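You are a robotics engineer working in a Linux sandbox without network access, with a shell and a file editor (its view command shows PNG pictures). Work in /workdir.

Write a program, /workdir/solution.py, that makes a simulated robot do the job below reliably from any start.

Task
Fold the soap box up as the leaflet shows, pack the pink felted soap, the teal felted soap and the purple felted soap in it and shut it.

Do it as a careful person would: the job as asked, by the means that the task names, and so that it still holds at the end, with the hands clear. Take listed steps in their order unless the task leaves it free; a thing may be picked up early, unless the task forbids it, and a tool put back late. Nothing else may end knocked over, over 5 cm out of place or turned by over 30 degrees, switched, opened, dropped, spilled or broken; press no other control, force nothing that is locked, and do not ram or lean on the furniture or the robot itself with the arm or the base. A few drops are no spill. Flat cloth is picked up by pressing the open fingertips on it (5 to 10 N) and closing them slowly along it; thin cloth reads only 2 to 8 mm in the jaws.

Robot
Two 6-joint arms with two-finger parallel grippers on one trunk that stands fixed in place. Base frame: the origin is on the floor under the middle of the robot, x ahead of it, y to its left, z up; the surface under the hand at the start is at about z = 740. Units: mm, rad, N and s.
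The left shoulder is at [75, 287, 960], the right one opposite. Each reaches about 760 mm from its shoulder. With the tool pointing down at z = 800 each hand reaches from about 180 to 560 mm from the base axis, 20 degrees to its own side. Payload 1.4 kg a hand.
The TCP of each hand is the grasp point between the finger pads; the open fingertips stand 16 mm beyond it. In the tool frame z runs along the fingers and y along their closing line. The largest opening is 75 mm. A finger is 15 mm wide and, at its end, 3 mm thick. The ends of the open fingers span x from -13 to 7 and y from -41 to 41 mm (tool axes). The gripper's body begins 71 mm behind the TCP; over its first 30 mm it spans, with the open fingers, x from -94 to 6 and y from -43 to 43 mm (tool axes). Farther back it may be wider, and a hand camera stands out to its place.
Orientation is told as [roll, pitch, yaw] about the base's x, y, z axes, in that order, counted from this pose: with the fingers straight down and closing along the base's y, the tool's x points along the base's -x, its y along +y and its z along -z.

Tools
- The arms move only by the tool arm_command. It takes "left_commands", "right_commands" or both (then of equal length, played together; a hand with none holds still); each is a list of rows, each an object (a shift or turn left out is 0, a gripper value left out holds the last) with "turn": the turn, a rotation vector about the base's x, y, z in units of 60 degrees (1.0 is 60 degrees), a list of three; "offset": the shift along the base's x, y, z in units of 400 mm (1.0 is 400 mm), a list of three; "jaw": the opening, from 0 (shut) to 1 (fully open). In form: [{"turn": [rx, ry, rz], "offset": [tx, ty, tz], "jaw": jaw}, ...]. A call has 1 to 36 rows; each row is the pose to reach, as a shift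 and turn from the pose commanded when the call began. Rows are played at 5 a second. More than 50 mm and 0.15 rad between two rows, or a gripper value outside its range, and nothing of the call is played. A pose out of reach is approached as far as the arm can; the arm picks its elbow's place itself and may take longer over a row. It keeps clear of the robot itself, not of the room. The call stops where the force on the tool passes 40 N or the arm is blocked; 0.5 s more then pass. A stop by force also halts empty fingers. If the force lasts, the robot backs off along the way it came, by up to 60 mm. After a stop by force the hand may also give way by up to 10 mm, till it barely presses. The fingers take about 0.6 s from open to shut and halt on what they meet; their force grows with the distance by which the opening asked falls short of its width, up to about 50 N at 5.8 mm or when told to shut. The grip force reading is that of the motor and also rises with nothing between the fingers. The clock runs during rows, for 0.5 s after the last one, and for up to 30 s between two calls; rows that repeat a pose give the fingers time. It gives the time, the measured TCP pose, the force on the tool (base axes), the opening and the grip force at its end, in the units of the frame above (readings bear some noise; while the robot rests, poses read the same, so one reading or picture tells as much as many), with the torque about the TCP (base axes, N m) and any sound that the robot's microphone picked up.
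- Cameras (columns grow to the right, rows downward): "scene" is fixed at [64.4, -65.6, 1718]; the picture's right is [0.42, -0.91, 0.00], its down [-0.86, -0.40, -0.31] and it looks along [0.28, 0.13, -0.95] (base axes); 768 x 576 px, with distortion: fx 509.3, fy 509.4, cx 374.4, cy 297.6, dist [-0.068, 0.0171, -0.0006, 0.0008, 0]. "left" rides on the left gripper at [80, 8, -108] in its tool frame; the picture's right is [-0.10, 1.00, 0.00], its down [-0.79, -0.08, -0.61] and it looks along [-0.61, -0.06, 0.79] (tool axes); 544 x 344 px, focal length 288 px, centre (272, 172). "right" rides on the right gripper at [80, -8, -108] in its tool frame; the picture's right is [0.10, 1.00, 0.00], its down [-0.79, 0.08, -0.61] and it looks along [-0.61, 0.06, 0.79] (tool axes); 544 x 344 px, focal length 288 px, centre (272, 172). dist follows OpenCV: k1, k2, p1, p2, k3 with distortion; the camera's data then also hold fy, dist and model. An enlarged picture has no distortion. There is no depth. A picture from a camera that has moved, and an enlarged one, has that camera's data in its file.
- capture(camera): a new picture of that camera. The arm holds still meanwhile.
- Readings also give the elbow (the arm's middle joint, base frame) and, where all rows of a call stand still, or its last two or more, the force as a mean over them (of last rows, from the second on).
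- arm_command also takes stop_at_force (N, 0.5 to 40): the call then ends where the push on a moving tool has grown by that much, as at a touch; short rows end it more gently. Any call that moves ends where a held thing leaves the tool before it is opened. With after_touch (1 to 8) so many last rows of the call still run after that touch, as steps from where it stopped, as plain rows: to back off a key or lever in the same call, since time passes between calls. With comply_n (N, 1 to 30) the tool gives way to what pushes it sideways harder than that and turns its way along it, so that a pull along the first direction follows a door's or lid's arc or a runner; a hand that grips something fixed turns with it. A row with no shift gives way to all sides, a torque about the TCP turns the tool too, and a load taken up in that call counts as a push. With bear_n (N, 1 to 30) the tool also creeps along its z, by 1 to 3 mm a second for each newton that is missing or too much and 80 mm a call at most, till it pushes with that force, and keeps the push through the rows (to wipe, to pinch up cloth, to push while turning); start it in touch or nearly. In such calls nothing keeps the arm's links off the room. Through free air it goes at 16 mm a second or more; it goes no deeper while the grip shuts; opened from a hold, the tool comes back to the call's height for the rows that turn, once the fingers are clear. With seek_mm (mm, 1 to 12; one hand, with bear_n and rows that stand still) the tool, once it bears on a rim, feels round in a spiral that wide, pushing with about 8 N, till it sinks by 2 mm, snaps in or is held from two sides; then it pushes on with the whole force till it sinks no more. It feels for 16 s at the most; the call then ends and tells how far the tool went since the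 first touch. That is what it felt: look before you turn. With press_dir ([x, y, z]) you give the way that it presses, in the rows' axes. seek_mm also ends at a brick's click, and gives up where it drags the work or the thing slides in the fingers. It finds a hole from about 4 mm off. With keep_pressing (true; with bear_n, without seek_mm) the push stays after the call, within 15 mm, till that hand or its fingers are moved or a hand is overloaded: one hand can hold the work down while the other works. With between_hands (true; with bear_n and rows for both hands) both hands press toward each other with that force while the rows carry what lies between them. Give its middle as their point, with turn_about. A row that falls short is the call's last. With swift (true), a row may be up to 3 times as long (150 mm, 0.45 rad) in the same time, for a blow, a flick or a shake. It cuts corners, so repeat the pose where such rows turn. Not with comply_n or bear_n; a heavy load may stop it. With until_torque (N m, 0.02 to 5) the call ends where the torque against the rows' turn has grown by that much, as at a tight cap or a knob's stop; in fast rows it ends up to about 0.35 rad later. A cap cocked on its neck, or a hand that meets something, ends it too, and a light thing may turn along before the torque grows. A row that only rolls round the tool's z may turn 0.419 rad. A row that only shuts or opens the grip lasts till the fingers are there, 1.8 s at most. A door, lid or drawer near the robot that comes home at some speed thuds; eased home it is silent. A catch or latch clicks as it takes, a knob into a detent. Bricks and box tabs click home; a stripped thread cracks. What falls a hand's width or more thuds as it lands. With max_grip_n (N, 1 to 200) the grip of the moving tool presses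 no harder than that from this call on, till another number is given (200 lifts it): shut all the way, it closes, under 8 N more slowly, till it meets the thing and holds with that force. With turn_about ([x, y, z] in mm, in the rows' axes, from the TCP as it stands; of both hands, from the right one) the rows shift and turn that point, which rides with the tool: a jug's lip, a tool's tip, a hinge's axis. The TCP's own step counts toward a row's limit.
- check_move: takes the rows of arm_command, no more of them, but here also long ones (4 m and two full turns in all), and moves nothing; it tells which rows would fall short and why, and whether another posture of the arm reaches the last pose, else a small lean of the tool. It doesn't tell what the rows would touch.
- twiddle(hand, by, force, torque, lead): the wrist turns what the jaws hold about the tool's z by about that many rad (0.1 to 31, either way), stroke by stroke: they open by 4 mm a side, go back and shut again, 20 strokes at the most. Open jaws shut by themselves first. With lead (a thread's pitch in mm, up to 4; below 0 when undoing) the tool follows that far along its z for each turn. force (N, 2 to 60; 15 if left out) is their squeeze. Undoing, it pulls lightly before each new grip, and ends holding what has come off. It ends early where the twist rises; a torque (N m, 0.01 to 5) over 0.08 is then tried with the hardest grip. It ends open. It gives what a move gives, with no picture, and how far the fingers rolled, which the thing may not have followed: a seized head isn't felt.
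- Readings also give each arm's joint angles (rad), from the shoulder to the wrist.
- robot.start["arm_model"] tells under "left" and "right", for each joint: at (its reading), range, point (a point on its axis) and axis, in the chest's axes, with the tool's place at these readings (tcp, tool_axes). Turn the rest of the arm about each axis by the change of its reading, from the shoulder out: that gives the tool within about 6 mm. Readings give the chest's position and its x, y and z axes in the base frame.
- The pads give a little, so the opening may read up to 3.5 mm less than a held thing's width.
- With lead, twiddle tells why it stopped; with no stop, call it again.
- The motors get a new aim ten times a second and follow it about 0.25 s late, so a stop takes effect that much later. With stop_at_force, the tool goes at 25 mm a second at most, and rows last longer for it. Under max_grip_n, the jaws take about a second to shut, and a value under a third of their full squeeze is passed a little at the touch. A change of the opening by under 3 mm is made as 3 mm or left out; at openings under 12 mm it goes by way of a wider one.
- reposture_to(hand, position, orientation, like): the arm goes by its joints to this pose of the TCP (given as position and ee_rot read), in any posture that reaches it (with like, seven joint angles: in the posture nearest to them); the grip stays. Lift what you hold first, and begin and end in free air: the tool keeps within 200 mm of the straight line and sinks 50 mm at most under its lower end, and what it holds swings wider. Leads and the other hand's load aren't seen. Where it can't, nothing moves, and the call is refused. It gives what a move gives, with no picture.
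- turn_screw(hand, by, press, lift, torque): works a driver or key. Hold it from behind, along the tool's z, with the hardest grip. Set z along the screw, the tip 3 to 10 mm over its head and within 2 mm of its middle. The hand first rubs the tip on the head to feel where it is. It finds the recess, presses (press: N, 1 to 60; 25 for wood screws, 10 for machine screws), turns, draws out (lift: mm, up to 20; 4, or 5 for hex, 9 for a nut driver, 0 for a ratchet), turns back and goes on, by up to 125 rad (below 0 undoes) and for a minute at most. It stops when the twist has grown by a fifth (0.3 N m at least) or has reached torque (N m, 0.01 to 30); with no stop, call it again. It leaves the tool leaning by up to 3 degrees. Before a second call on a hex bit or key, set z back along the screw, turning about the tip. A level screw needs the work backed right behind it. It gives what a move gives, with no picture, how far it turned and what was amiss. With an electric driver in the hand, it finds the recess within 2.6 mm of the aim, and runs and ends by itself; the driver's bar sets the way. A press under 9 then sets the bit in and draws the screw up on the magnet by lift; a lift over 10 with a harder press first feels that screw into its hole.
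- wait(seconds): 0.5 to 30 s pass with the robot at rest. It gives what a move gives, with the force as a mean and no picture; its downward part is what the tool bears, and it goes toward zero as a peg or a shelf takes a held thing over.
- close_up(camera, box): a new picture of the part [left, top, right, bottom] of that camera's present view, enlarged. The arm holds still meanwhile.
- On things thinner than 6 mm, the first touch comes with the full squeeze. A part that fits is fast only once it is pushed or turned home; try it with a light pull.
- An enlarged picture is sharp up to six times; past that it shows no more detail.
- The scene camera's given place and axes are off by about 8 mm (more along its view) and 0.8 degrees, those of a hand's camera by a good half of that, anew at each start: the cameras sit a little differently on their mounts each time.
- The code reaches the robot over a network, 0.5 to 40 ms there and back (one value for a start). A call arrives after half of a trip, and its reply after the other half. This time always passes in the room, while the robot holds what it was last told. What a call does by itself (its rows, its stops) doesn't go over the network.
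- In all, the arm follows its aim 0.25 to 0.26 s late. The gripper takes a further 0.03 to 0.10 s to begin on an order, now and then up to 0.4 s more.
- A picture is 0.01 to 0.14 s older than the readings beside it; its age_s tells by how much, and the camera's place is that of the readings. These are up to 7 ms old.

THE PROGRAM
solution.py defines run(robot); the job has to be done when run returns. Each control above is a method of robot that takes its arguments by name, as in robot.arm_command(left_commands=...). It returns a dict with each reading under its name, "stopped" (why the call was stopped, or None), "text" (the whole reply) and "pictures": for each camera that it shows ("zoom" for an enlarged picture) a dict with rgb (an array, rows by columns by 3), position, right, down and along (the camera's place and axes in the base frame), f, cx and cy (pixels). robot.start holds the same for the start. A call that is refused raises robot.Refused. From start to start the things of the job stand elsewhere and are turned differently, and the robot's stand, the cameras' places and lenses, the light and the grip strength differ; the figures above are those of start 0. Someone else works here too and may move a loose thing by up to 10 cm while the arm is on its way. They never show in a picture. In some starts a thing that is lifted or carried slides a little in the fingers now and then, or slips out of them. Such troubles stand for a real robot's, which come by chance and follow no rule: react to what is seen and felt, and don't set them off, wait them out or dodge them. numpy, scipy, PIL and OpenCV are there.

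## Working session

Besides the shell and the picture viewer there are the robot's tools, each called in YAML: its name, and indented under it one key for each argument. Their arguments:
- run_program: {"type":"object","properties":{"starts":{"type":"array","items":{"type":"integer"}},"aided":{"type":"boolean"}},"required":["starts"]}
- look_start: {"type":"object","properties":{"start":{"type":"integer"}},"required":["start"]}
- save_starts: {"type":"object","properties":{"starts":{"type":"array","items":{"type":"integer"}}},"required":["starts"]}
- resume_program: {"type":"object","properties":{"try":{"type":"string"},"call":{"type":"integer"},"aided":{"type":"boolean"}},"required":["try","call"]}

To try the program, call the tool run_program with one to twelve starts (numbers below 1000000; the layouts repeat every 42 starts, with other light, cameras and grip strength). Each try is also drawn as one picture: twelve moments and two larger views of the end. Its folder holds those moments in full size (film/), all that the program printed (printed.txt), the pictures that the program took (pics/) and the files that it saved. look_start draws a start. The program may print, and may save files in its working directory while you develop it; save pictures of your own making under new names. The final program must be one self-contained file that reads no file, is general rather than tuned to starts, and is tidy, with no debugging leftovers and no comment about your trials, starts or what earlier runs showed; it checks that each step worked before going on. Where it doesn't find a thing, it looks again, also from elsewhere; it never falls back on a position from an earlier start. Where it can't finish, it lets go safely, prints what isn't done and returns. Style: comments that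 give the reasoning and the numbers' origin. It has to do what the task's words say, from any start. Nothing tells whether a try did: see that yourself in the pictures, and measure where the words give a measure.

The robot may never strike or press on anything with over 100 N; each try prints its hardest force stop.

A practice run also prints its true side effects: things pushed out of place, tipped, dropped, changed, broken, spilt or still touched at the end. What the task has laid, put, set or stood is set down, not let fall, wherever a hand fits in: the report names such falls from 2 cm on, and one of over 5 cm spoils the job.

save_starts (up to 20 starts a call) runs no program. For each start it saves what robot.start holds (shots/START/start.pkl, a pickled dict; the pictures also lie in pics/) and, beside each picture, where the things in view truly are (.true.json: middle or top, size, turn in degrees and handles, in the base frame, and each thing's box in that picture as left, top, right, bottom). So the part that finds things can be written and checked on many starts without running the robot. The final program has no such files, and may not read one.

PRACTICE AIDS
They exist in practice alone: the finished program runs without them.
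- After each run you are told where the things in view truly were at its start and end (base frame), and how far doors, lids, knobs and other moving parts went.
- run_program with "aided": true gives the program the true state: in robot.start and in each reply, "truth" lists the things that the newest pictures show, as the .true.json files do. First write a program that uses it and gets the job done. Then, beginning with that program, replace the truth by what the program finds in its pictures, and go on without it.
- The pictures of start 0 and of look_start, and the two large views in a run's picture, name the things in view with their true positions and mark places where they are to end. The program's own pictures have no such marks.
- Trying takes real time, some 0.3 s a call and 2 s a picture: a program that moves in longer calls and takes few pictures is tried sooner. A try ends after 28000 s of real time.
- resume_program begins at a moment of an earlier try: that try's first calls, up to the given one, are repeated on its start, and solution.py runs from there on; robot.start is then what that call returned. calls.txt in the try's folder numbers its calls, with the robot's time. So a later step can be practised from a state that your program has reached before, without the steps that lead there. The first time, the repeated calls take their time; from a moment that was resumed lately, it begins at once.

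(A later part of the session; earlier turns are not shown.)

```bash
cd /workdir; cat src/a_geom.py src/e_plan.py
```

```text
"""Folds the soap box as its leaflet shows, packs the three soaps and shuts it.

The card's outline is fitted to every picture. That tells where the box lies and how far each crease
is folded, and it calibrates the arms and cameras. A crease keeps about 0.63 of the angle at which it
was held for some seconds, less 5 degrees, so every panel is bent well past its place.
"""
import contextlib
import functools
import itertools
import re
from collections import namedtuple

import cv2
import numpy as np
from scipy.ndimage import gaussian_filter, map_coordinates, maximum_filter1d
from scipy.spatial.distance import cdist
from scipy.spatial.transform import Rotation
from dev import *  #D

HANDS = ("left", "right")
TABLE = 740.0
EX, EY, EZ = np.eye(3)


class GiveUp(Exception):
    """A step has failed and cannot be repaired."""


class Mishap(Exception):
    """Something went otherwise than planned: back off, look again and repeat the step."""


def vec(*x):
    return np.array(x, float)


def unit(x):
    return np.asarray(x, float) / np.linalg.norm(x)


def sin(deg):
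    return np.sin(np.radians(deg))


def cos(deg):
    return np.cos(np.radians(deg))


def level(deg):
    return vec(cos(deg), sin(deg), 0)


def rot(rotvec):
    return cv2.Rodrigues(np.asarray(rotvec, float))[0]


def turn(axis, deg):
    return rot(np.asarray(axis, float) * np.radians(deg))


def rotvec(R):
    return Rotation.from_matrix(R).as_rotvec()


def aim(along, closing):
    """Tool axes for fingers that point `along` and close as near to `closing` as that allows."""
    z = unit(along)
    y = unit(closing - z * (z @ closing))
    return np.c_[np.cross(y, z), y, z]


# ---------------------------------------------------------------- the arms
# Link lengths and ranges are those of robot.start["arm_model"], without its locked third joint.

SIDE = {"left": -1, "right": 1}
DOWN = np.diag([-1.0, 1, -1])
Q_MIN = vec(-2.583, -1.536, 0.035, -1.536, 0.035, -2.059)
Q_MAX = vec(3.019, 2.059, 3.054, 1.536, 3.107, 2.059)
Q_SQUARE = vec(0, 0, np.pi / 2, np.pi / 2, np.pi / 2, 0)
WRIST_TO_TCP = vec(44, 0, 166.3)
# An arm's errors are six joint offsets, and the shift and turn of its shoulder. The robot's own readings
# and commands know of none; all else goes by what the cameras have found out so far.
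NO_ERRORS = np.zeros(12)
KNOWN_ERRORS = dict.fromkeys(HANDS, NO_ERRORS)


def shoulder(hand):
    return vec(60, -300 * SIDE[hand], 960)


def links(hand, q, errors=None):
    """Place and axes of the six links; the last is the tool."""
    errors = KNOWN_ERRORS[hand] if errors is None else errors
    s, d = SIDE[hand], q + errors[:6] - Q_SQUARE
    R1 = rot(errors[9:12]) @ rot(EZ * s * d[0])
    R2 = R1 @ rot(EY * d[1])
    R3 = R2 @ rot(EY * d[2])
    R4 = R3 @ rot(EY * d[3])
    R5 = R4 @ rot(-EX * s * d[4])
    R6 = R5 @ rot(-EZ * s * d[5]) @ DOWN
    p1 = shoulder(hand) + errors[6:9]
    p2 = p1 + R1 @ [20, 0, 0]
    p3 = p2 + R2 @ [0, 0, 264]
    p4 = p3 + R3 @ [245, 0, 60]
    p5 = p4 + R4 @ [0, 0, -74]
    return [(p1, R1), (p2, R2), (p3, R3), (p4, R4), (p5, R5), (p5 + R6 @ WRIST_TO_TCP, R6)]


def forward(hand, q, errors=None):
    return links(hand, q, errors)[5]


def inverse(hand, p, R):
    """Joint angles (elbow up) for a tool pose, or None beyond the arm's length."""
    s, errors = SIDE[hand], KNOWN_ERRORS[hand]
    stand = rot(errors[9:]).T
    w = stand @ (p - R @ WRIST_TO_TCP - shoulder(hand) - errors[6:9])
    swing = np.arctan2(w[1], w[0])
    Q = rot(-EZ * swing) @ stand @ R @ DOWN
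    pitch = np.arctan2(Q[0, 2], Q[2, 2])
    x = np.hypot(w[0], w[1]) - 20 + 74 * np.sin(pitch)
    z = w[2] + 74 * np.cos(pitch)
    k = (264 ** 2 + x * x + z * z - 245 ** 2 - 60 ** 2) / (2 * 264 * np.hypot(x, z))
    if abs(k) > 1:
        return None
    upper = np.arctan2(x, z) - np.arccos(k)
    fore = np.arctan2(x - 264 * np.sin(upper), z - 264 * np.cos(upper)) - np.arctan2(245, 60)
    lean, roll = np.arcsin(np.clip(-Q[1, 2], -1, 1)), np.arctan2(Q[1, 0], Q[1, 1])
    return Q_SQUARE - errors[:6] + [s * swing, upper, fore - upper, pitch - fore, -s * lean, -s * roll]


def joint_room(q):
    """Radians to the nearest end of a joint's range."""
    return -1.0 if q is None else min((q - Q_MIN).min(), (Q_MAX - q).min())


def jacobian(hand, q, point, errors=None):
    """Motion (mm, rad) of a point that rides with the tool, for each radian of each joint."""
    L, s = links(hand, q, errors), SIDE[hand]
    axes = np.array([s * L[0][1][:, 2], L[1][1][:, 1], L[2][1][:, 1], L[3][1][:, 1],
                     -s * L[4][1][:, 0], -s * L[4][1][:, 2]])
    pivots = np.array([L[i][0] for i in (0, 1, 2, 3, 4, 4)])
    return np.c_[np.cross(axes, point - pivots), axes].T


def error_effects(hand, q, point, errors):
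    """Motion of a point that rides with the tool, for each of the arm's errors."""
    stand = np.eye(6)
    stand[:3, 3:] = np.cross(np.eye(3), point - shoulder(hand)).T
    return np.c_[jacobian(hand, q, point, errors), stand]


# ---------------------------------------------------------------- the blank
# Box frame: origin under the middle of the base, u (x) to the far side wall, v (y) to the lid.
# The outline was measured in enlarged pictures of the flat blank.

CARD = 2.7
HALF = 86.5
WALL = 47.0


def mirrored(outline):
    return [(-u, v) for u, v in outline[::-1]]


def symmetric(half):
    return half + mirrored(half)


# name: parent, a point on the crease, the crease's axis (folding up is positive), outline
PANELS = {
    "base": (None, None, None, symmetric([(HALF, -HALF), (HALF, HALF)])),
    "front": ("base", (0, -HALF), (-1, 0), symmetric([(88, -133.5), (88, -HALF)])),
    "top": ("front", (0, -133.5), (-1, 0), symmetric([(84, -140.5), (84, -133.5)])),
    "inner": ("top", (0, -140.5), (-1, 0),
              symmetric([(31, -185), (32, -188), (63, -188), (64, -185), (80.6, -185), (83.8, -140.5)])),
    "back": ("base", (0, HALF), (1, 0), symmetric([(86, HALF), (86, 133.5)])),
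    "lid": ("back", (0, 133.5), (1, 0), symmetric([(82, 133.5), (82, 295.5), (76.5, 297)])),
    "flap": ("lid", (0, 297), (1, 0), symmetric([(76.5, 297), (65.5, 334)])),
}
for _name, _s in (("far", 1), ("near", -1)):
    _own = (lambda outline: outline) if _s > 0 else mirrored
    PANELS[_name] = ("base", (HALF * _s, 0), (0, -_s),
                     _own([(HALF, -83.2), (133.4, -83.2), (133.4, 83.2), (HALF, 83.2)]))
    PANELS[_name + " front ear"] = (_name, (0, -83.2), (-1, 0), _own(
        [(89.3, -83.2), (89.3, -142.9), (121.4, -142.9), (131.4, -122.5), (131.4, -83.2)]))
    PANELS[_name + " back ear"] = (_name, (0, 83.2), (1, 0), _own(
        [(89.3, 83.2), (131.4, 83.2), (131.4, 117.5), (121, 137.1), (89.3, 137.1)]))
    PANELS[_name + " wing"] = ("lid", (82 * _s, 0), (0, -_s), _own(
        [(82, 138.4), (90.5, 140.4), (99, 146.3), (106.2, 154.6), (112.9, 166), (120.7, 182),
         (120.7, 273.3), (82, 288.5)]))
NAMES = list(PANELS)


def lineage(name):
    """The creases between the base and a panel."""
    return [] if name == "base" else lineage(PANELS[name][0]) + [name]


def inside(outline, x):
    """Which of the points x lie in the polygon."""
    a = np.asarray(outline, float)
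    b = np.roll(a, -1, 0)
    u, v = x[:, :1], x[:, 1:2]
    rise = np.where(b[:, 1] == a[:, 1], 1e-9, b[:, 1] - a[:, 1])
    crossed = ((a[:, 1] > v) != (b[:, 1] > v)) & (u < a[:, 0] + (v - a[:, 1]) * (b[:, 0] - a[:, 0]) / rise)
    return crossed.sum(1) % 2 == 1


class Box:
    """Where the blank lies and how far each crease is folded (degrees)."""

    def __init__(self, xy, yaw, angles=None):
        self.xy, self.yaw = vec(*xy), float(yaw)
        self.angles = dict.fromkeys(NAMES[1:], 0.0) | (angles or {})

    def changed(self, angles=None):
        return Box(self.xy, self.yaw, self.angles | (angles or {}))

    @property
    def R(self):
        return turn(EZ, self.yaw)

    def world(self, x):
        return np.asarray(x, float) @ self.R.T + [*self.xy, TABLE]

    def local(self, x):
        return (np.asarray(x, float) - [*self.xy, TABLE]) @ self.R

    def placed(self):
        """For each panel, the turn and shift that take its flat coordinates into the base frame."""
        out = {"base": (self.R, vec(*self.xy, TABLE))}
        for name in NAMES[1:]:
            parent, point, axis, _ = PANELS[name]
            R, pivot = turn([*axis, 0], self.angles[name]), vec(*point, CARD / 2)
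            Rp, tp = out[parent]
            out[name] = Rp @ R, Rp @ (pivot - R @ pivot) + tp
        return out

    def point(self, name, u, v):
        """Box coordinates of the point of a panel that lay at u, v in the flat blank."""
        R, t = self.placed()[name]
        return self.local(R @ [u, v, CARD / 2] + t)


# ---------------------------------------------------------------- choosing the arms' places

ENOUGH = 12
Plan = namedtuple("Plan", "margin hand site partners")


def ease(hand, poses, obstacles, opening=75, floor=0):
    """How well an arm can take these poses: the least of its margins, each scaled to millimetres."""
    joints = [pose.joints(hand) for pose in poses]
    if min(map(joint_room, joints)) < 0:
        return -1000, None
    margins, shapes = [], []
    for pose, q in zip(poses, joints):
        loaded, s = pose.command(hand), arm_spheres(hand, q, opening)
        # A straight elbow (its reading under 0.4) has neither reach nor stiffness to spare.
        margins += [200 * (min(joint_room(loaded), joint_room(q), q[2] - 0.4) - 0.03),
                    body_room(arm_spheres(hand, loaded, opening) if pose.force.any() else s),
                    (s[:-8, 2] - s[:-8, 3]).min() - TABLE - floor, gap(s[:-8], obstacles)]
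        shapes.append(s)
    return min(margins), shapes


def choose(options, poses, obstacles, opening=75, partners=(), floor=0):
    """The best of the options (cost, hand, site), judged by the `poses` that a site asks for.

    All of the hand but its fingers has to stay `floor` mm above the table.
    """
    best, top = Plan(-1000, None, None, ()), -1000
    for cost, hand, site in sorted(options, key=lambda option: option[0]):
        if ENOUGH - cost <= top:
            break
        margin, shapes = ease(hand, poses(site), obstacles, opening, floor)
        helpers = []
        for partner in partners:
            if margin - cost > max(top, -30):
                room, press = partner.beside(shapes)
                margin = min(margin, room)
                helpers.append(press)
        if len(helpers) == len(partners) and min(margin, ENOUGH) - cost > top:
            best, top = Plan(margin, hand, site, helpers), min(margin, ENOUGH) - cost
    return best


def feasible(plan, what):
    log('plan', what, plan.margin, plan.hand, *map(brief, (plan.site, *plan.partners)))  #D
    if plan.margin < -6:
        raise Mishap("the arms have no room for " + what)
    return plan


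def viewpoints(rig, hand, target):
    """Poses that show a place to the hand's camera from 300 mm, in the order of the wrist's roll."""
    obstacles, found = rig.obstacles(hand), []
    for tilt, way, spin in np.random.default_rng(0).uniform(0, [40, 360, 360], (700, 3)):
        R = aim(level(way) * sin(tilt) - EZ * cos(tilt), level(spin))
        sight = R @ [-0.61, 0, 0.79]
        pose = Pose(target - 300 * sight, R, (80, 0, -108))
        q = pose.joints(hand)
        if sight[2] < -0.75 and joint_room(q) > 0.15 and rig.clearance(hand, q, obstacles) > 40:
            found.append((q[5] * SIDE[hand], pose))
    return [pose for _, pose in sorted(found, key=lambda pair: pair[0])]


def lowest_corner(R):
    """A fingertip is 14 mm wide: of a leaning one, only a corner touches."""
    return -7 * np.sign(round(R[2, 0], 1))


class Press:
    """Fingertips that press down on a spot of the box. The hand tilts toward `away`; it closes along `spin`."""

    def __init__(self, spot, tilt, away, spin):
        self.spot, self.tilt, self.away, self.spin = spot, tilt, away, spin

    def axes(self, box):
        return box.R @ aim(-EZ * cos(self.tilt) - level(self.away) * sin(self.tilt), level(self.spin))

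    def pose(self, box, press=0, up=0, pull=0):
        R = self.axes(box)
        return Pose(box.world(self.spot) + EZ * up, R, (lowest_corner(R), 0, TIP), pull - EZ * press)


def presses(spots, tilts, aways):
    return [Press(*way) for way in itertools.product(spots, tilts, aways, range(0, 360, 30))]


class Partner:
    """Ways for the other hand to press meanwhile; each is worked out only when it is asked for."""

    def __init__(self, hand, box, fixtures, spots, tilts, aways, press=18, during=slice(None)):
        self.hand, self.box, self.press, self.during = hand, box, press, during
        self.obstacles, self.known = np.vstack([fixtures, card_spheres(box)]), {}
        self.ways = presses(spots, tilts, aways)

    def beside(self, shapes):
        """The margin and the way that suit best beside the working arm."""
        best, worker = (-1000, None), np.vstack(shapes[self.during])
        for way in self.ways:
            if way not in self.known:
                poses = [way.pose(self.box, self.press), way.pose(self.box, 0, 50)]
                margin, own = ease(self.hand, poses, self.obstacles, 0)
                if own and way.spot[2] < WALL:
                    margin = min(margin, gap(own[0][-8:], self.obstacles) + ENOUGH)
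                self.known[way] = margin, own
            margin, own = self.known[way]
            if margin > best[0]:
                best = max(best, (min(margin, gap(own[0], worker) - 10), way), key=lambda pair: pair[0])
                if best[0] >= ENOUGH:
                    break
        return best


def base_holder(hand, box, fixtures, floor=1.5):
    """The left hand holds the base at its back, leaning to the left; the right one the other way round."""
    s = -SIDE[hand]
    return Partner(hand, box, fixtures, [(u, 30 * s, floor) for u in (0, -35, 35)], (30, 42, 18),
                   (90 * s, 60 * s, 120 * s))


class Hinge:
    """Poses astride a crease whose parent lies on the table, `along` mm from the box's middle.

    Places and forces are told as (inward of the crease, up). The hand's top rolls inward, for prising
    by `roll`; it may lean along the crease, and `flip` tells which finger is the inner one.
    """

    def __init__(self, name, along, flip, lean=0, roll=35):
        _, point, axis, _ = PANELS[name]
        self.name, self.along, self.flip, self.lean, self.roll = name, along, flip, lean, roll
        self.axis = vec(*axis, 0)
        self.out = np.cross(EZ, self.axis)
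        self.origin = vec(*point, 0) + abs(self.axis) * along

    def end(self):
        """The panel that has the free edge, and that edge's distance from the crease in the flat blank."""
        steps = np.arange(0.25, 60, 0.5)
        line = (self.origin + steps[:, None] * self.out)[:, :2]
        return max(((n, steps[inside(PANELS[n][3], line)].max(initial=0) + 0.25) for n in NAMES), key=lambda e: e[1])

    def place(self, x):
        """Inward and up for a point in box coordinates."""
        return vec((self.origin - x) @ self.out, x[2])

    def edge(self, box):
        """How far out the free edge stands, and at what angle."""
        name, width = self.end
        inward, up = self.place(box.point(name, *(self.origin + self.out * width)[:2]))
        return -inward, np.degrees(np.arctan2(up - CARD / 2, -inward))

    def tip(self, box, place, roll, opening=0, finger=-1, force=(0, 0), lean=None):
        """The inner (-1) or the outer (1) fingertip is at this place and pushes with this force."""
        R = box.R @ turn(self.axis, roll) @ turn(self.out, self.lean if lean is None else lean)
        R = R @ aim(-EZ, self.out * self.flip)
        return Pose(box.world(self.origin - self.out * place[0] + EZ * place[1]), R,
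                    (lowest_corner(R), finger * self.flip * opening / 2, TIP),
                    EZ * force[1] - box.R @ self.out * force[0])

    def pose(self, box, inward, up, roll, opening, press=0, share=0, shove=0):
        """The inner fingertip is at this place; the outer one bears this `share` of the press."""
        pose = self.tip(box, (inward, up), roll, opening, -1, (shove, -press))
        aside = EY * self.flip * opening * share
        return Pose(pose.x + pose.R @ aside, pose.R, pose.at + aside, pose.force)

    def above(self, box):
        return self.pose(box, 30, 110, -3, 75)

    def felt(self, rig, hand, finger=-1):
        """Where a fingertip really is."""
        return self.place(rig.box.local(rig.pose(hand, (0, finger * self.flip * rig.opening(hand) / 2, TIP)).x))


def hinges(name, hands, alongs=(0,), leans=(0, 15, -15, 28, -28), rolls=(35,)):
    return [(abs(lean) / 4 + abs(along - alongs[0]) / 20 + (35 - roll) / 2 + (flip < 0) / 2, hand,
             Hinge(name, along, flip, lean, roll))
            for hand, along, flip, lean, roll in itertools.product(hands, alongs, (1, -1), leans, rolls)]


def heading(angle):
    """Inward and up along a panel that has risen by this angle."""
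    return vec(-cos(angle), sin(angle))
```

```bash
cd /workdir; cat src/d_move.py
```

```text
# ---------------------------------------------------------------- moving

# N m per radian by which a joint falls short of its command, and the degrees that friction eats.
STIFFNESS = vec(76, 76, 76, 9, 9, 9)
FRICTION = np.radians([0.25, 0.6, 0.5, 0.3, 0.25, 0.25])
TIP = 16.0
OTHER = dict(zip(HANDS, HANDS[::-1]))


def beads(a, b, radius, count):
    return [[*(vec(*a) + (vec(*b) - a) * f), radius] for f in np.linspace(0, 1, count)]


@functools.cache
def link_spheres(hand, opening):
    y = opening / 2
    tool = beads([-20, 0, -115], [80, -8 * SIDE[hand], -108], 10, 6)
    tool += [[90, -8 * SIDE[hand], -120, 22], [-80, 0, -110, 20]]
    for x in (-12, -44, -78):
        tool += beads([x, -28, -82], [x, 28, -82], 21, 3) + beads([x, -y - 10, -62], [x, y + 10, -62], 19, 2)
    for k in (-1, 1):
        tool += [[-3, k * (y + 1), 8, 8], [-5, k * (y + 3), -10, 11], [-8, k * (y + 6), -32, 15],
                 [-32, k * (y + 6), -35, 16]]
    return [np.array(shape) for shape in (
        beads([0, 0, 0], [0, 0, 264], 42, 6),
        beads([0, 0, 0], [50, 0, 60], 48, 2) + beads([60, 0, 60], [215, 0, 60], 36, 5),
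        beads([0, 0, 0], [35, 0, 0], 44, 2) + beads([62, 0, -40], [80, 0, -76], 42, 2),
        beads([0, 0, 0], [0, 0, -60], 38, 3), tool)]


def arm_spheres(hand, q, opening=75):
    """Spheres (x, y, z, radius) that fill an arm; from the 14th on the hand, the last eight its fingers."""
    shapes = link_spheres(hand, round(opening))
    spheres = np.vstack(shapes)
    spheres[:, :3] = np.vstack([s[:, :3] @ R.T + p for s, (p, R) in zip(shapes, links(hand, q)[1:])])
    return spheres


def body_room(spheres):
    """Distance of wrist and hand from where the controller stops them before the robot's own body."""
    s = spheres[13:]
    return (s[:, 0] - s[:, 3] - np.where(s[:, 2] - s[:, 3] < 880, 160, 135)).min()


def gap(a, b):
    """Least distance between two sets of spheres."""
    return (cdist(a[:, :3], b[:, :3]) - a[:, 3:] - b[:, 3]).min(initial=1000)


def panel_grid(name):
    corners = np.array(PANELS[name][3], float)
    axes = [np.linspace(lo + 0.5, hi - 0.5, int((hi - lo) / 14) + 2) for lo, hi in zip(corners.min(0), corners.max(0))]
    grid = np.array(list(itertools.product(*axes)))
    grid = np.vstack([grid[inside(corners, grid)], corners])
    return np.c_[grid, np.full(len(grid), CARD / 2)]


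PANEL_GRIDS = {name: panel_grid(name) for name in NAMES}


def card_points(box, names=NAMES):
    placed = box.placed()
    return np.vstack([PANEL_GRIDS[n] @ placed[n][0].T + placed[n][1] for n in names])


def card_spheres(box, without=None):
    """The raised parts of the card as small spheres, without a panel and what hangs on it."""
    x = card_points(box, [name for name in NAMES if without not in lineage(name)])
    x = x[x[:, 2] > TABLE + 6]
    return np.c_[x, np.full(len(x), 2.0)]


class Pose:
    """The tool point `at` lies at x, with tool axes R, and pushes with `force`; all in the base frame."""

    def __init__(self, x, R, at=(0, 0, TIP), force=(0, 0, 0)):
        self.x, self.R, self.at, self.force = vec(*x), R, vec(*at), vec(*force)

    def shifted(self, by, force=(0, 0, 0)):
        return Pose(self.x + by, self.R, self.at, force)

    def withdrawn(self, back, up=0):
        return self.shifted(EZ * up - self.R[:, 2] * back)

    def pushing(self, force=(0, 0, 0)):
        return Pose(self.x, self.R, self.at, force)

    def toward(self, other, f):
        start = self.x + self.R @ (other.at - self.at)
        return Pose(start + (other.x - start) * f, rot(rotvec(other.R @ self.R.T) * f) @ self.R, other.at,
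                    self.force + (other.force - self.force) * f)

    def joints(self, hand):
        return inverse(hand, self.x - self.R @ self.at, self.R)

    def command(self, hand):
        """The joints are springs: aiming past the pose by torque over stiffness gives the force."""
        q = self.joints(hand)
        if q is None:
            raise Mishap("a pose is out of reach")
        return q + jacobian(hand, q, self.x)[:3].T @ self.force / 1000 / STIFFNESS if self.force.any() else q


class Rig:
    """The robot, moved in true places."""

    def __init__(self, robot):
        self.robot, self.reading = robot, robot.start
        self.believe(Belief())
        self.sent, self.asked, self.lead, self.goal = {}, {}, {}, {}
        self.holding, self.unsure, self.seated, self.gains, self.heard, self.fresh = {}, {}, {}, {}, "", None
        self.jaw = {h: self.opening(h) for h in HANDS}
        # Until the leaflet is found, it is taken to stand as near as it can without touching the blank.
        self.fixtures, self.edge, self.home = leaflet_spheres(Spot(0, (550, 200), 0)), 0, None
        self.resume()
        self.scene = self.view("scene", robot.start["pictures"]["scene"])
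        self.parks = {h: self.parking(h) for h in HANDS}

    def believe(self, belief):
        self.belief = belief
        KNOWN_ERRORS.update({hand: belief.arm_errors(hand) for hand in HANDS})

    @property
    def box(self):
        return self.belief.box

    def parking(self, hand):
        """Joint angles with the arm swung aside, as little as leaves the bench in the scene camera's sight."""
        bench = self.scene.project(vec(*itertools.product(range(220, 700, 30), range(-380, 560, 30), [TABLE])))

        def aside(swing):
            R = turn(EZ, -swing * SIDE[hand])
            return inverse(hand, shoulder(hand) + R @ [230, 0, 40], R @ DOWN)

        def cost(swing):
            self.scene.cover(arm_spheres(hand, aside(swing)))
            return (~self.scene.shows(bench)).sum() + swing / 5

        return aside(min((52, 80, 105, 130), key=cost))

    def resume(self):
        """Rows count from the last command, which a stop replaces: an absolute move makes it known again."""
        for h in HANDS:
            for tries_left in (2, 1, 0):
                q = np.clip(self.read_joints(h), Q_MIN + 0.04, Q_MAX - 0.04)
                p, R = forward(h, q, NO_ERRORS)
                try:
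                    self.reading = self.robot.reposture_to(
                        hand=h, position=p.tolist(), orientation=Rotation.from_matrix(R @ DOWN).as_euler("xyz").tolist(),
                        like=np.insert(q, 2, 0).tolist())
                    break
                except self.robot.Refused:
                    if not tries_left:
                        raise
                    self.reading = self.robot.arm_command(**{h + "_commands": [{"offset": [0, 0, k / 80]} for k in range(7)]})
            self.sent[h], self.asked[h], self.lead[h] = q, q, np.zeros(6)
            self.goal[h] = Pose(*forward(h, q), at=(0, 0, 0))

    def read_joints(self, hand):
        return np.array(self.reading[hand + "_joint angles"])[[0, 1, 3, 4, 5, 6]]

    def flex(self, hand):
        """Under load the links give by a further 8 % of what the motors give, which no reading shows."""
        return 0.08 * (self.read_joints(hand) - self.asked[hand])

    def joints(self, hand):
        return self.read_joints(hand) + self.flex(hand)

    def pose(self, hand, at=(0, 0, TIP)):
        p, R = forward(hand, self.joints(hand))
        return Pose(p + R @ at, R, at)

    def push(self, hand, at):
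        """The force at a tool point that would explain how far it has stayed behind its command."""
        q = self.joints(hand)
        J = jacobian(hand, q, self.pose(hand, at).x)[:3]
        return 1000 * np.linalg.solve(J / STIFFNESS @ J.T, J @ (self.asked[hand] - q))

    def opening(self, hand):
        return self.reading[hand + "_gripper_width"]

    def spheres(self, hand):
        return arm_spheres(hand, self.joints(hand), self.opening(hand))

    def view(self, camera, picture):
        arm = (self.read_joints(camera), self.flex(camera)) if camera in HANDS else ()
        view = View(picture, camera, self.gains.get(camera, 1), self.edge, *arm)
        view.correct(self.belief.state)
        view.cover(np.vstack([self.spheres(h) for h in HANDS]))
        return view

    def look(self, camera):
        return self.view(camera, self.robot.capture(camera=camera)["pictures"][camera])

    def overview(self):
        """The scene camera's picture, enlarged round the card."""
        self.scene.correct(self.belief.state)
        px = self.scene.project(card_points(self.box))
        part = np.clip([px.min(0) - 18, px.max(0) + 18], 0, self.scene.tan.shape[::-1]).astype(int)
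        return self.view("scene", self.robot.close_up(camera="scene", box=part.ravel().tolist())["pictures"]["zoom"])

    def observe(self, *hands, mm=20, deg=5):
        """Finds the box again, and the creases that are `unsure`, with the scene camera and these hands'."""
        views = [self.overview(), *map(self.look, hands)]
        belief = self.belief.followed(views, self.unsure, mm, deg)
        found, total = agreement(belief.box, views)
        seen(self, views, belief, found / (total + 1))  #D
        if found < 0.5 * total + 10:
            raise Mishap("the box is not as expected")
        self.believe(belief)
        self.unsure = {}

    def play(self, paths, jaws=None, again=3):
        """Plays joint angles for one or both hands, and openings: a row for each, or more if it is far."""
        jaws, rows, self.fresh = jaws or {}, [], None
        origin = dict(self.sent)
        for i, ends in enumerate(zip(*paths.values())):
            last, count = dict(self.sent), 1
            for h, q in zip(paths, ends):
                self.command(h, q)
                # A row may be 50 mm and 0.15 rad long.
                fine = [forward(h, q, NO_ERRORS) for q in np.linspace(last[h], self.sent[h], 5)]
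                for (p0, R0), (p1, R1) in zip(fine, fine[1:]):
                    size = max(np.linalg.norm(p1 - p0) / 42, np.linalg.norm(rotvec(R1 @ R0.T)) / 0.125)
                    count = max(count, int(4 * size) + 1)
            rows += [(i, {h: last[h] + (self.sent[h] - last[h]) * (k + 1) / count for h in paths}) for k in range(count)]
        for first in range(0, len(rows), 36):
            call = {h + "_commands": [] for h in paths}
            for h in paths:
                p0, R0 = forward(h, rows[first - 1][1][h] if first else origin[h], NO_ERRORS)
                for i, joints in rows[first:first + 36]:
                    p, R = forward(h, joints[h], NO_ERRORS)
                    row = {"offset": ((p - p0) / 400).tolist(), "turn": (rotvec(R @ R0.T) / (np.pi / 3)).tolist()}
                    call[h + "_commands"].append(row | ({"jaw": float(np.clip(jaws[h][i] / 75, 0, 1))} if h in jaws else {}))
            trouble = self.send(**call)
            if trouble:
                # A panel that turns between the fingers counts as a thing that has left them: go on from there.
                slip = re.search(r"row (\d+).*left the tool", trouble)
                if not (slip and again):
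                    raise Mishap("a move was cut short")
                i = rows[min(first + int(slip.group(1)), len(rows)) - 1][0]
                return self.play({h: paths[h][i:] for h in paths}, {h: jaws[h][i:] for h in jaws}, again - 1)

    def send(self, **call):
        """Makes a call; returns its text if it was cut short."""
        try:
            self.reading = self.robot.arm_command(**call)
        except self.robot.Refused:
            self.resume()
            raise
        text = self.reading["text"]
        self.heard += "".join(re.findall("heard:.*", text))
        if self.reading["stopped"] or "out of reach" in text:
            self.resume()
            return text

    def command(self, hand, q):
        """Notes the joint angles to send. A joint stays behind by its friction, so they lead by that much."""
        lead = self.lead[hand]
        self.lead[hand] = lead + np.clip(2 * (q - self.asked[hand]), np.minimum(-FRICTION - lead, 0),
                                         np.maximum(FRICTION - lead, 0))
        self.sent[hand] = np.clip(q + self.lead[hand], Q_MIN + 0.01, Q_MAX - 0.01)
        self.asked[hand] = self.sent[hand] - self.lead[hand]

    def follow(self, hand, steps, jaws=None):
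        """Plays one row for each pose and opening.

        If the other hand holds the card down, it answers most of every level push with the opposite one.
        """
        paths, hold = {hand: steps}, self.holding.get(OTHER[hand])
        if hold:
            paths[OTHER[hand]] = [hold.pushing(hold.force - step.force * [0.7, 0.7, 0]) for step in steps]
        if jaws is not None:
            self.jaw[hand] = jaws[-1]
        self.together(paths, None if jaws is None else {hand: jaws})

    def together(self, paths, jaws=None):
        self.play({h: [step.command(h) for step in steps] for h, steps in paths.items()}, jaws)
        self.goal |= {h: steps[-1] for h, steps in paths.items()}
        trace(self, paths)  #D

    def move(self, hand, *poses, speed=12, rate=4, jaw=None):
        """Straight moves through the poses, at most `speed` mm and `rate` degrees a row."""
        steps = []
        for start, pose in zip((self.goal[hand], *poses), poses):
            (p0, R0), (p1, R1) = forward(hand, start.command(hand)), forward(hand, pose.command(hand))
            turned = np.degrees(np.linalg.norm(rotvec(R1 @ R0.T)))
            count = int(max(np.linalg.norm(p1 - p0) / speed, turned / rate)) + 1
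            steps += [start.toward(pose, (k + 1) / count) for k in range(count)]
        self.follow(hand, steps, None if jaw is None else np.linspace(self.jaw[hand], jaw, len(steps) + 1)[1:])

    def grip(self, hand, opening, force=200, rows=3):
        """Works the fingers alone and returns their opening."""
        self.jaw[hand] = opening = float(np.clip(opening, 0, 75))
        if "passed its limit" in (self.send(**{hand + "_commands": [{"jaw": opening / 75}] * rows}, max_grip_n=force) or ""):
            raise Mishap("the fingers have jammed")
        trace(self, [hand])  #D
        return self.opening(hand)

    def wait(self, seconds):
        self.reading = self.robot.wait(seconds=seconds)

    def settle(self, hand, within=0.8):
        """In free air: adds to the command what the joints have fallen short by."""
        goal = self.goal[hand]
        for _ in range(4):
            if np.linalg.norm(self.pose(hand, goal.at).x - goal.x) < within:
                return
            short = self.asked[hand] - self.joints(hand)
            self.lead[hand] = np.clip(self.lead[hand] + short, -3 * FRICTION, 3 * FRICTION)
            self.play({hand: [self.asked[hand]]})

    def clearance(self, hand, q, obstacles, opening=75):
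        """Distance of an arm from the robot's trunk, the obstacles and a floor as high as the soaps and baskets."""
        s = arm_spheres(hand, q, opening)
        low = s[13:][s[13:, 2] - s[13:, 3] < 900]
        return min((s[:, 2] - s[:, 3]).min() - TABLE - 35, (low[:, 0] - low[:, 3]).min(initial=1000) - 130,
                   gap(s, obstacles))

    def obstacles(self, hand, carrying=False):
        """A soap stands out from the fingers, so with one the card counts as thicker."""
        return np.vstack([self.fixtures, card_spheres(self.box) + [0, 0, 0, 14 * carrying],
                          self.spheres(OTHER[hand]) + [0, 0, 0, 12]])

    def park(self, *hands):
        for hand in hands or HANDS:
            if abs(self.asked[hand] - self.parks[hand]).max() > 0.2:
                self.travel(hand, self.parks[hand])

    def travel(self, hand, target, jaw=None, carrying=False):
        """Goes by the joints to a pose or joint angles, round whatever is in the way; there it sets the opening."""
        end = target.joints(hand) if isinstance(target, Pose) else target
        if joint_room(end) < 0:
            raise Mishap("a pose is out of reach")
        obstacles, dice = self.obstacles(hand, carrying), np.random.default_rng(0)

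        def room(q):
            return self.clearance(hand, q, obstacles, self.opening(hand)) if joint_room(q) >= 0 else -1000

        def shifted(q, by, back=0):
            p, R = forward(hand, q)
            return inverse(hand, p + by - R[:, 2] * back, R)

        def way_out(q):
            """Small steps from a tight place, each the one that gains the most room."""
            way = [q]
            while room(q) < 24 and len(way) < 14:
                q = max([shifted(q, EZ * 10), shifted(q, 0, 10), *(q + dice.normal(0, 0.018, (30, 6)))], key=room)
                if room(q) <= room(way[-1]):
                    break
                way.append(q)
            return way

        first, last = way_out(np.clip(self.joints(hand), Q_MIN, Q_MAX)), way_out(end)[::-1]
        a, b = first[-1], last[0]
        need = min(20, room(a) - 4, room(b) - 4)

        def free(a, b):
            return all(room(q) >= need for q in np.linspace(a, b, int(abs(b - a).max() / 0.05) + 2)[1:-1])

        def routes():
            yield []
            for height in (40, 90, 150):
                yield [shifted(a, EZ * height), shifted(b, EZ * height)]
            for k in range(600):
                up = [shifted(q, EZ * dice.uniform(0, 120) + dice.normal(0, 25, 3), dice.uniform(0, 60)) for q in (a, b)]
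                middle = (a + b) / 2 + dice.normal(0, 0.35, 6) - [0, 0.3, 0, 0, 0, 0] if k % 8 else self.parks[hand]
                yield [up[0] if k % 3 else a, middle, up[1] if k % 5 else b]

        for route in routes():
            stops = [a, *route, b]
            if all(joint_room(q) > 0.03 and room(q) >= need for q in route) and all(map(free, stops, stops[1:])):
                break
        else:
            raise Mishap("there is no free way for the " + hand + " arm")
        path, jaws = [*first[1:], *route, *last], None
        if jaw is not None and abs(jaw - self.jaw[hand]) > 1:
            jaws = {hand: [self.jaw[hand]] * len(path) + [jaw] * 3}
            path, self.jaw[hand] = path + [end] * 3, jaw
        self.play({hand: path}, jaws)
        self.goal[hand] = target if isinstance(target, Pose) else Pose(*forward(hand, end), at=(0, 0, 0))
```

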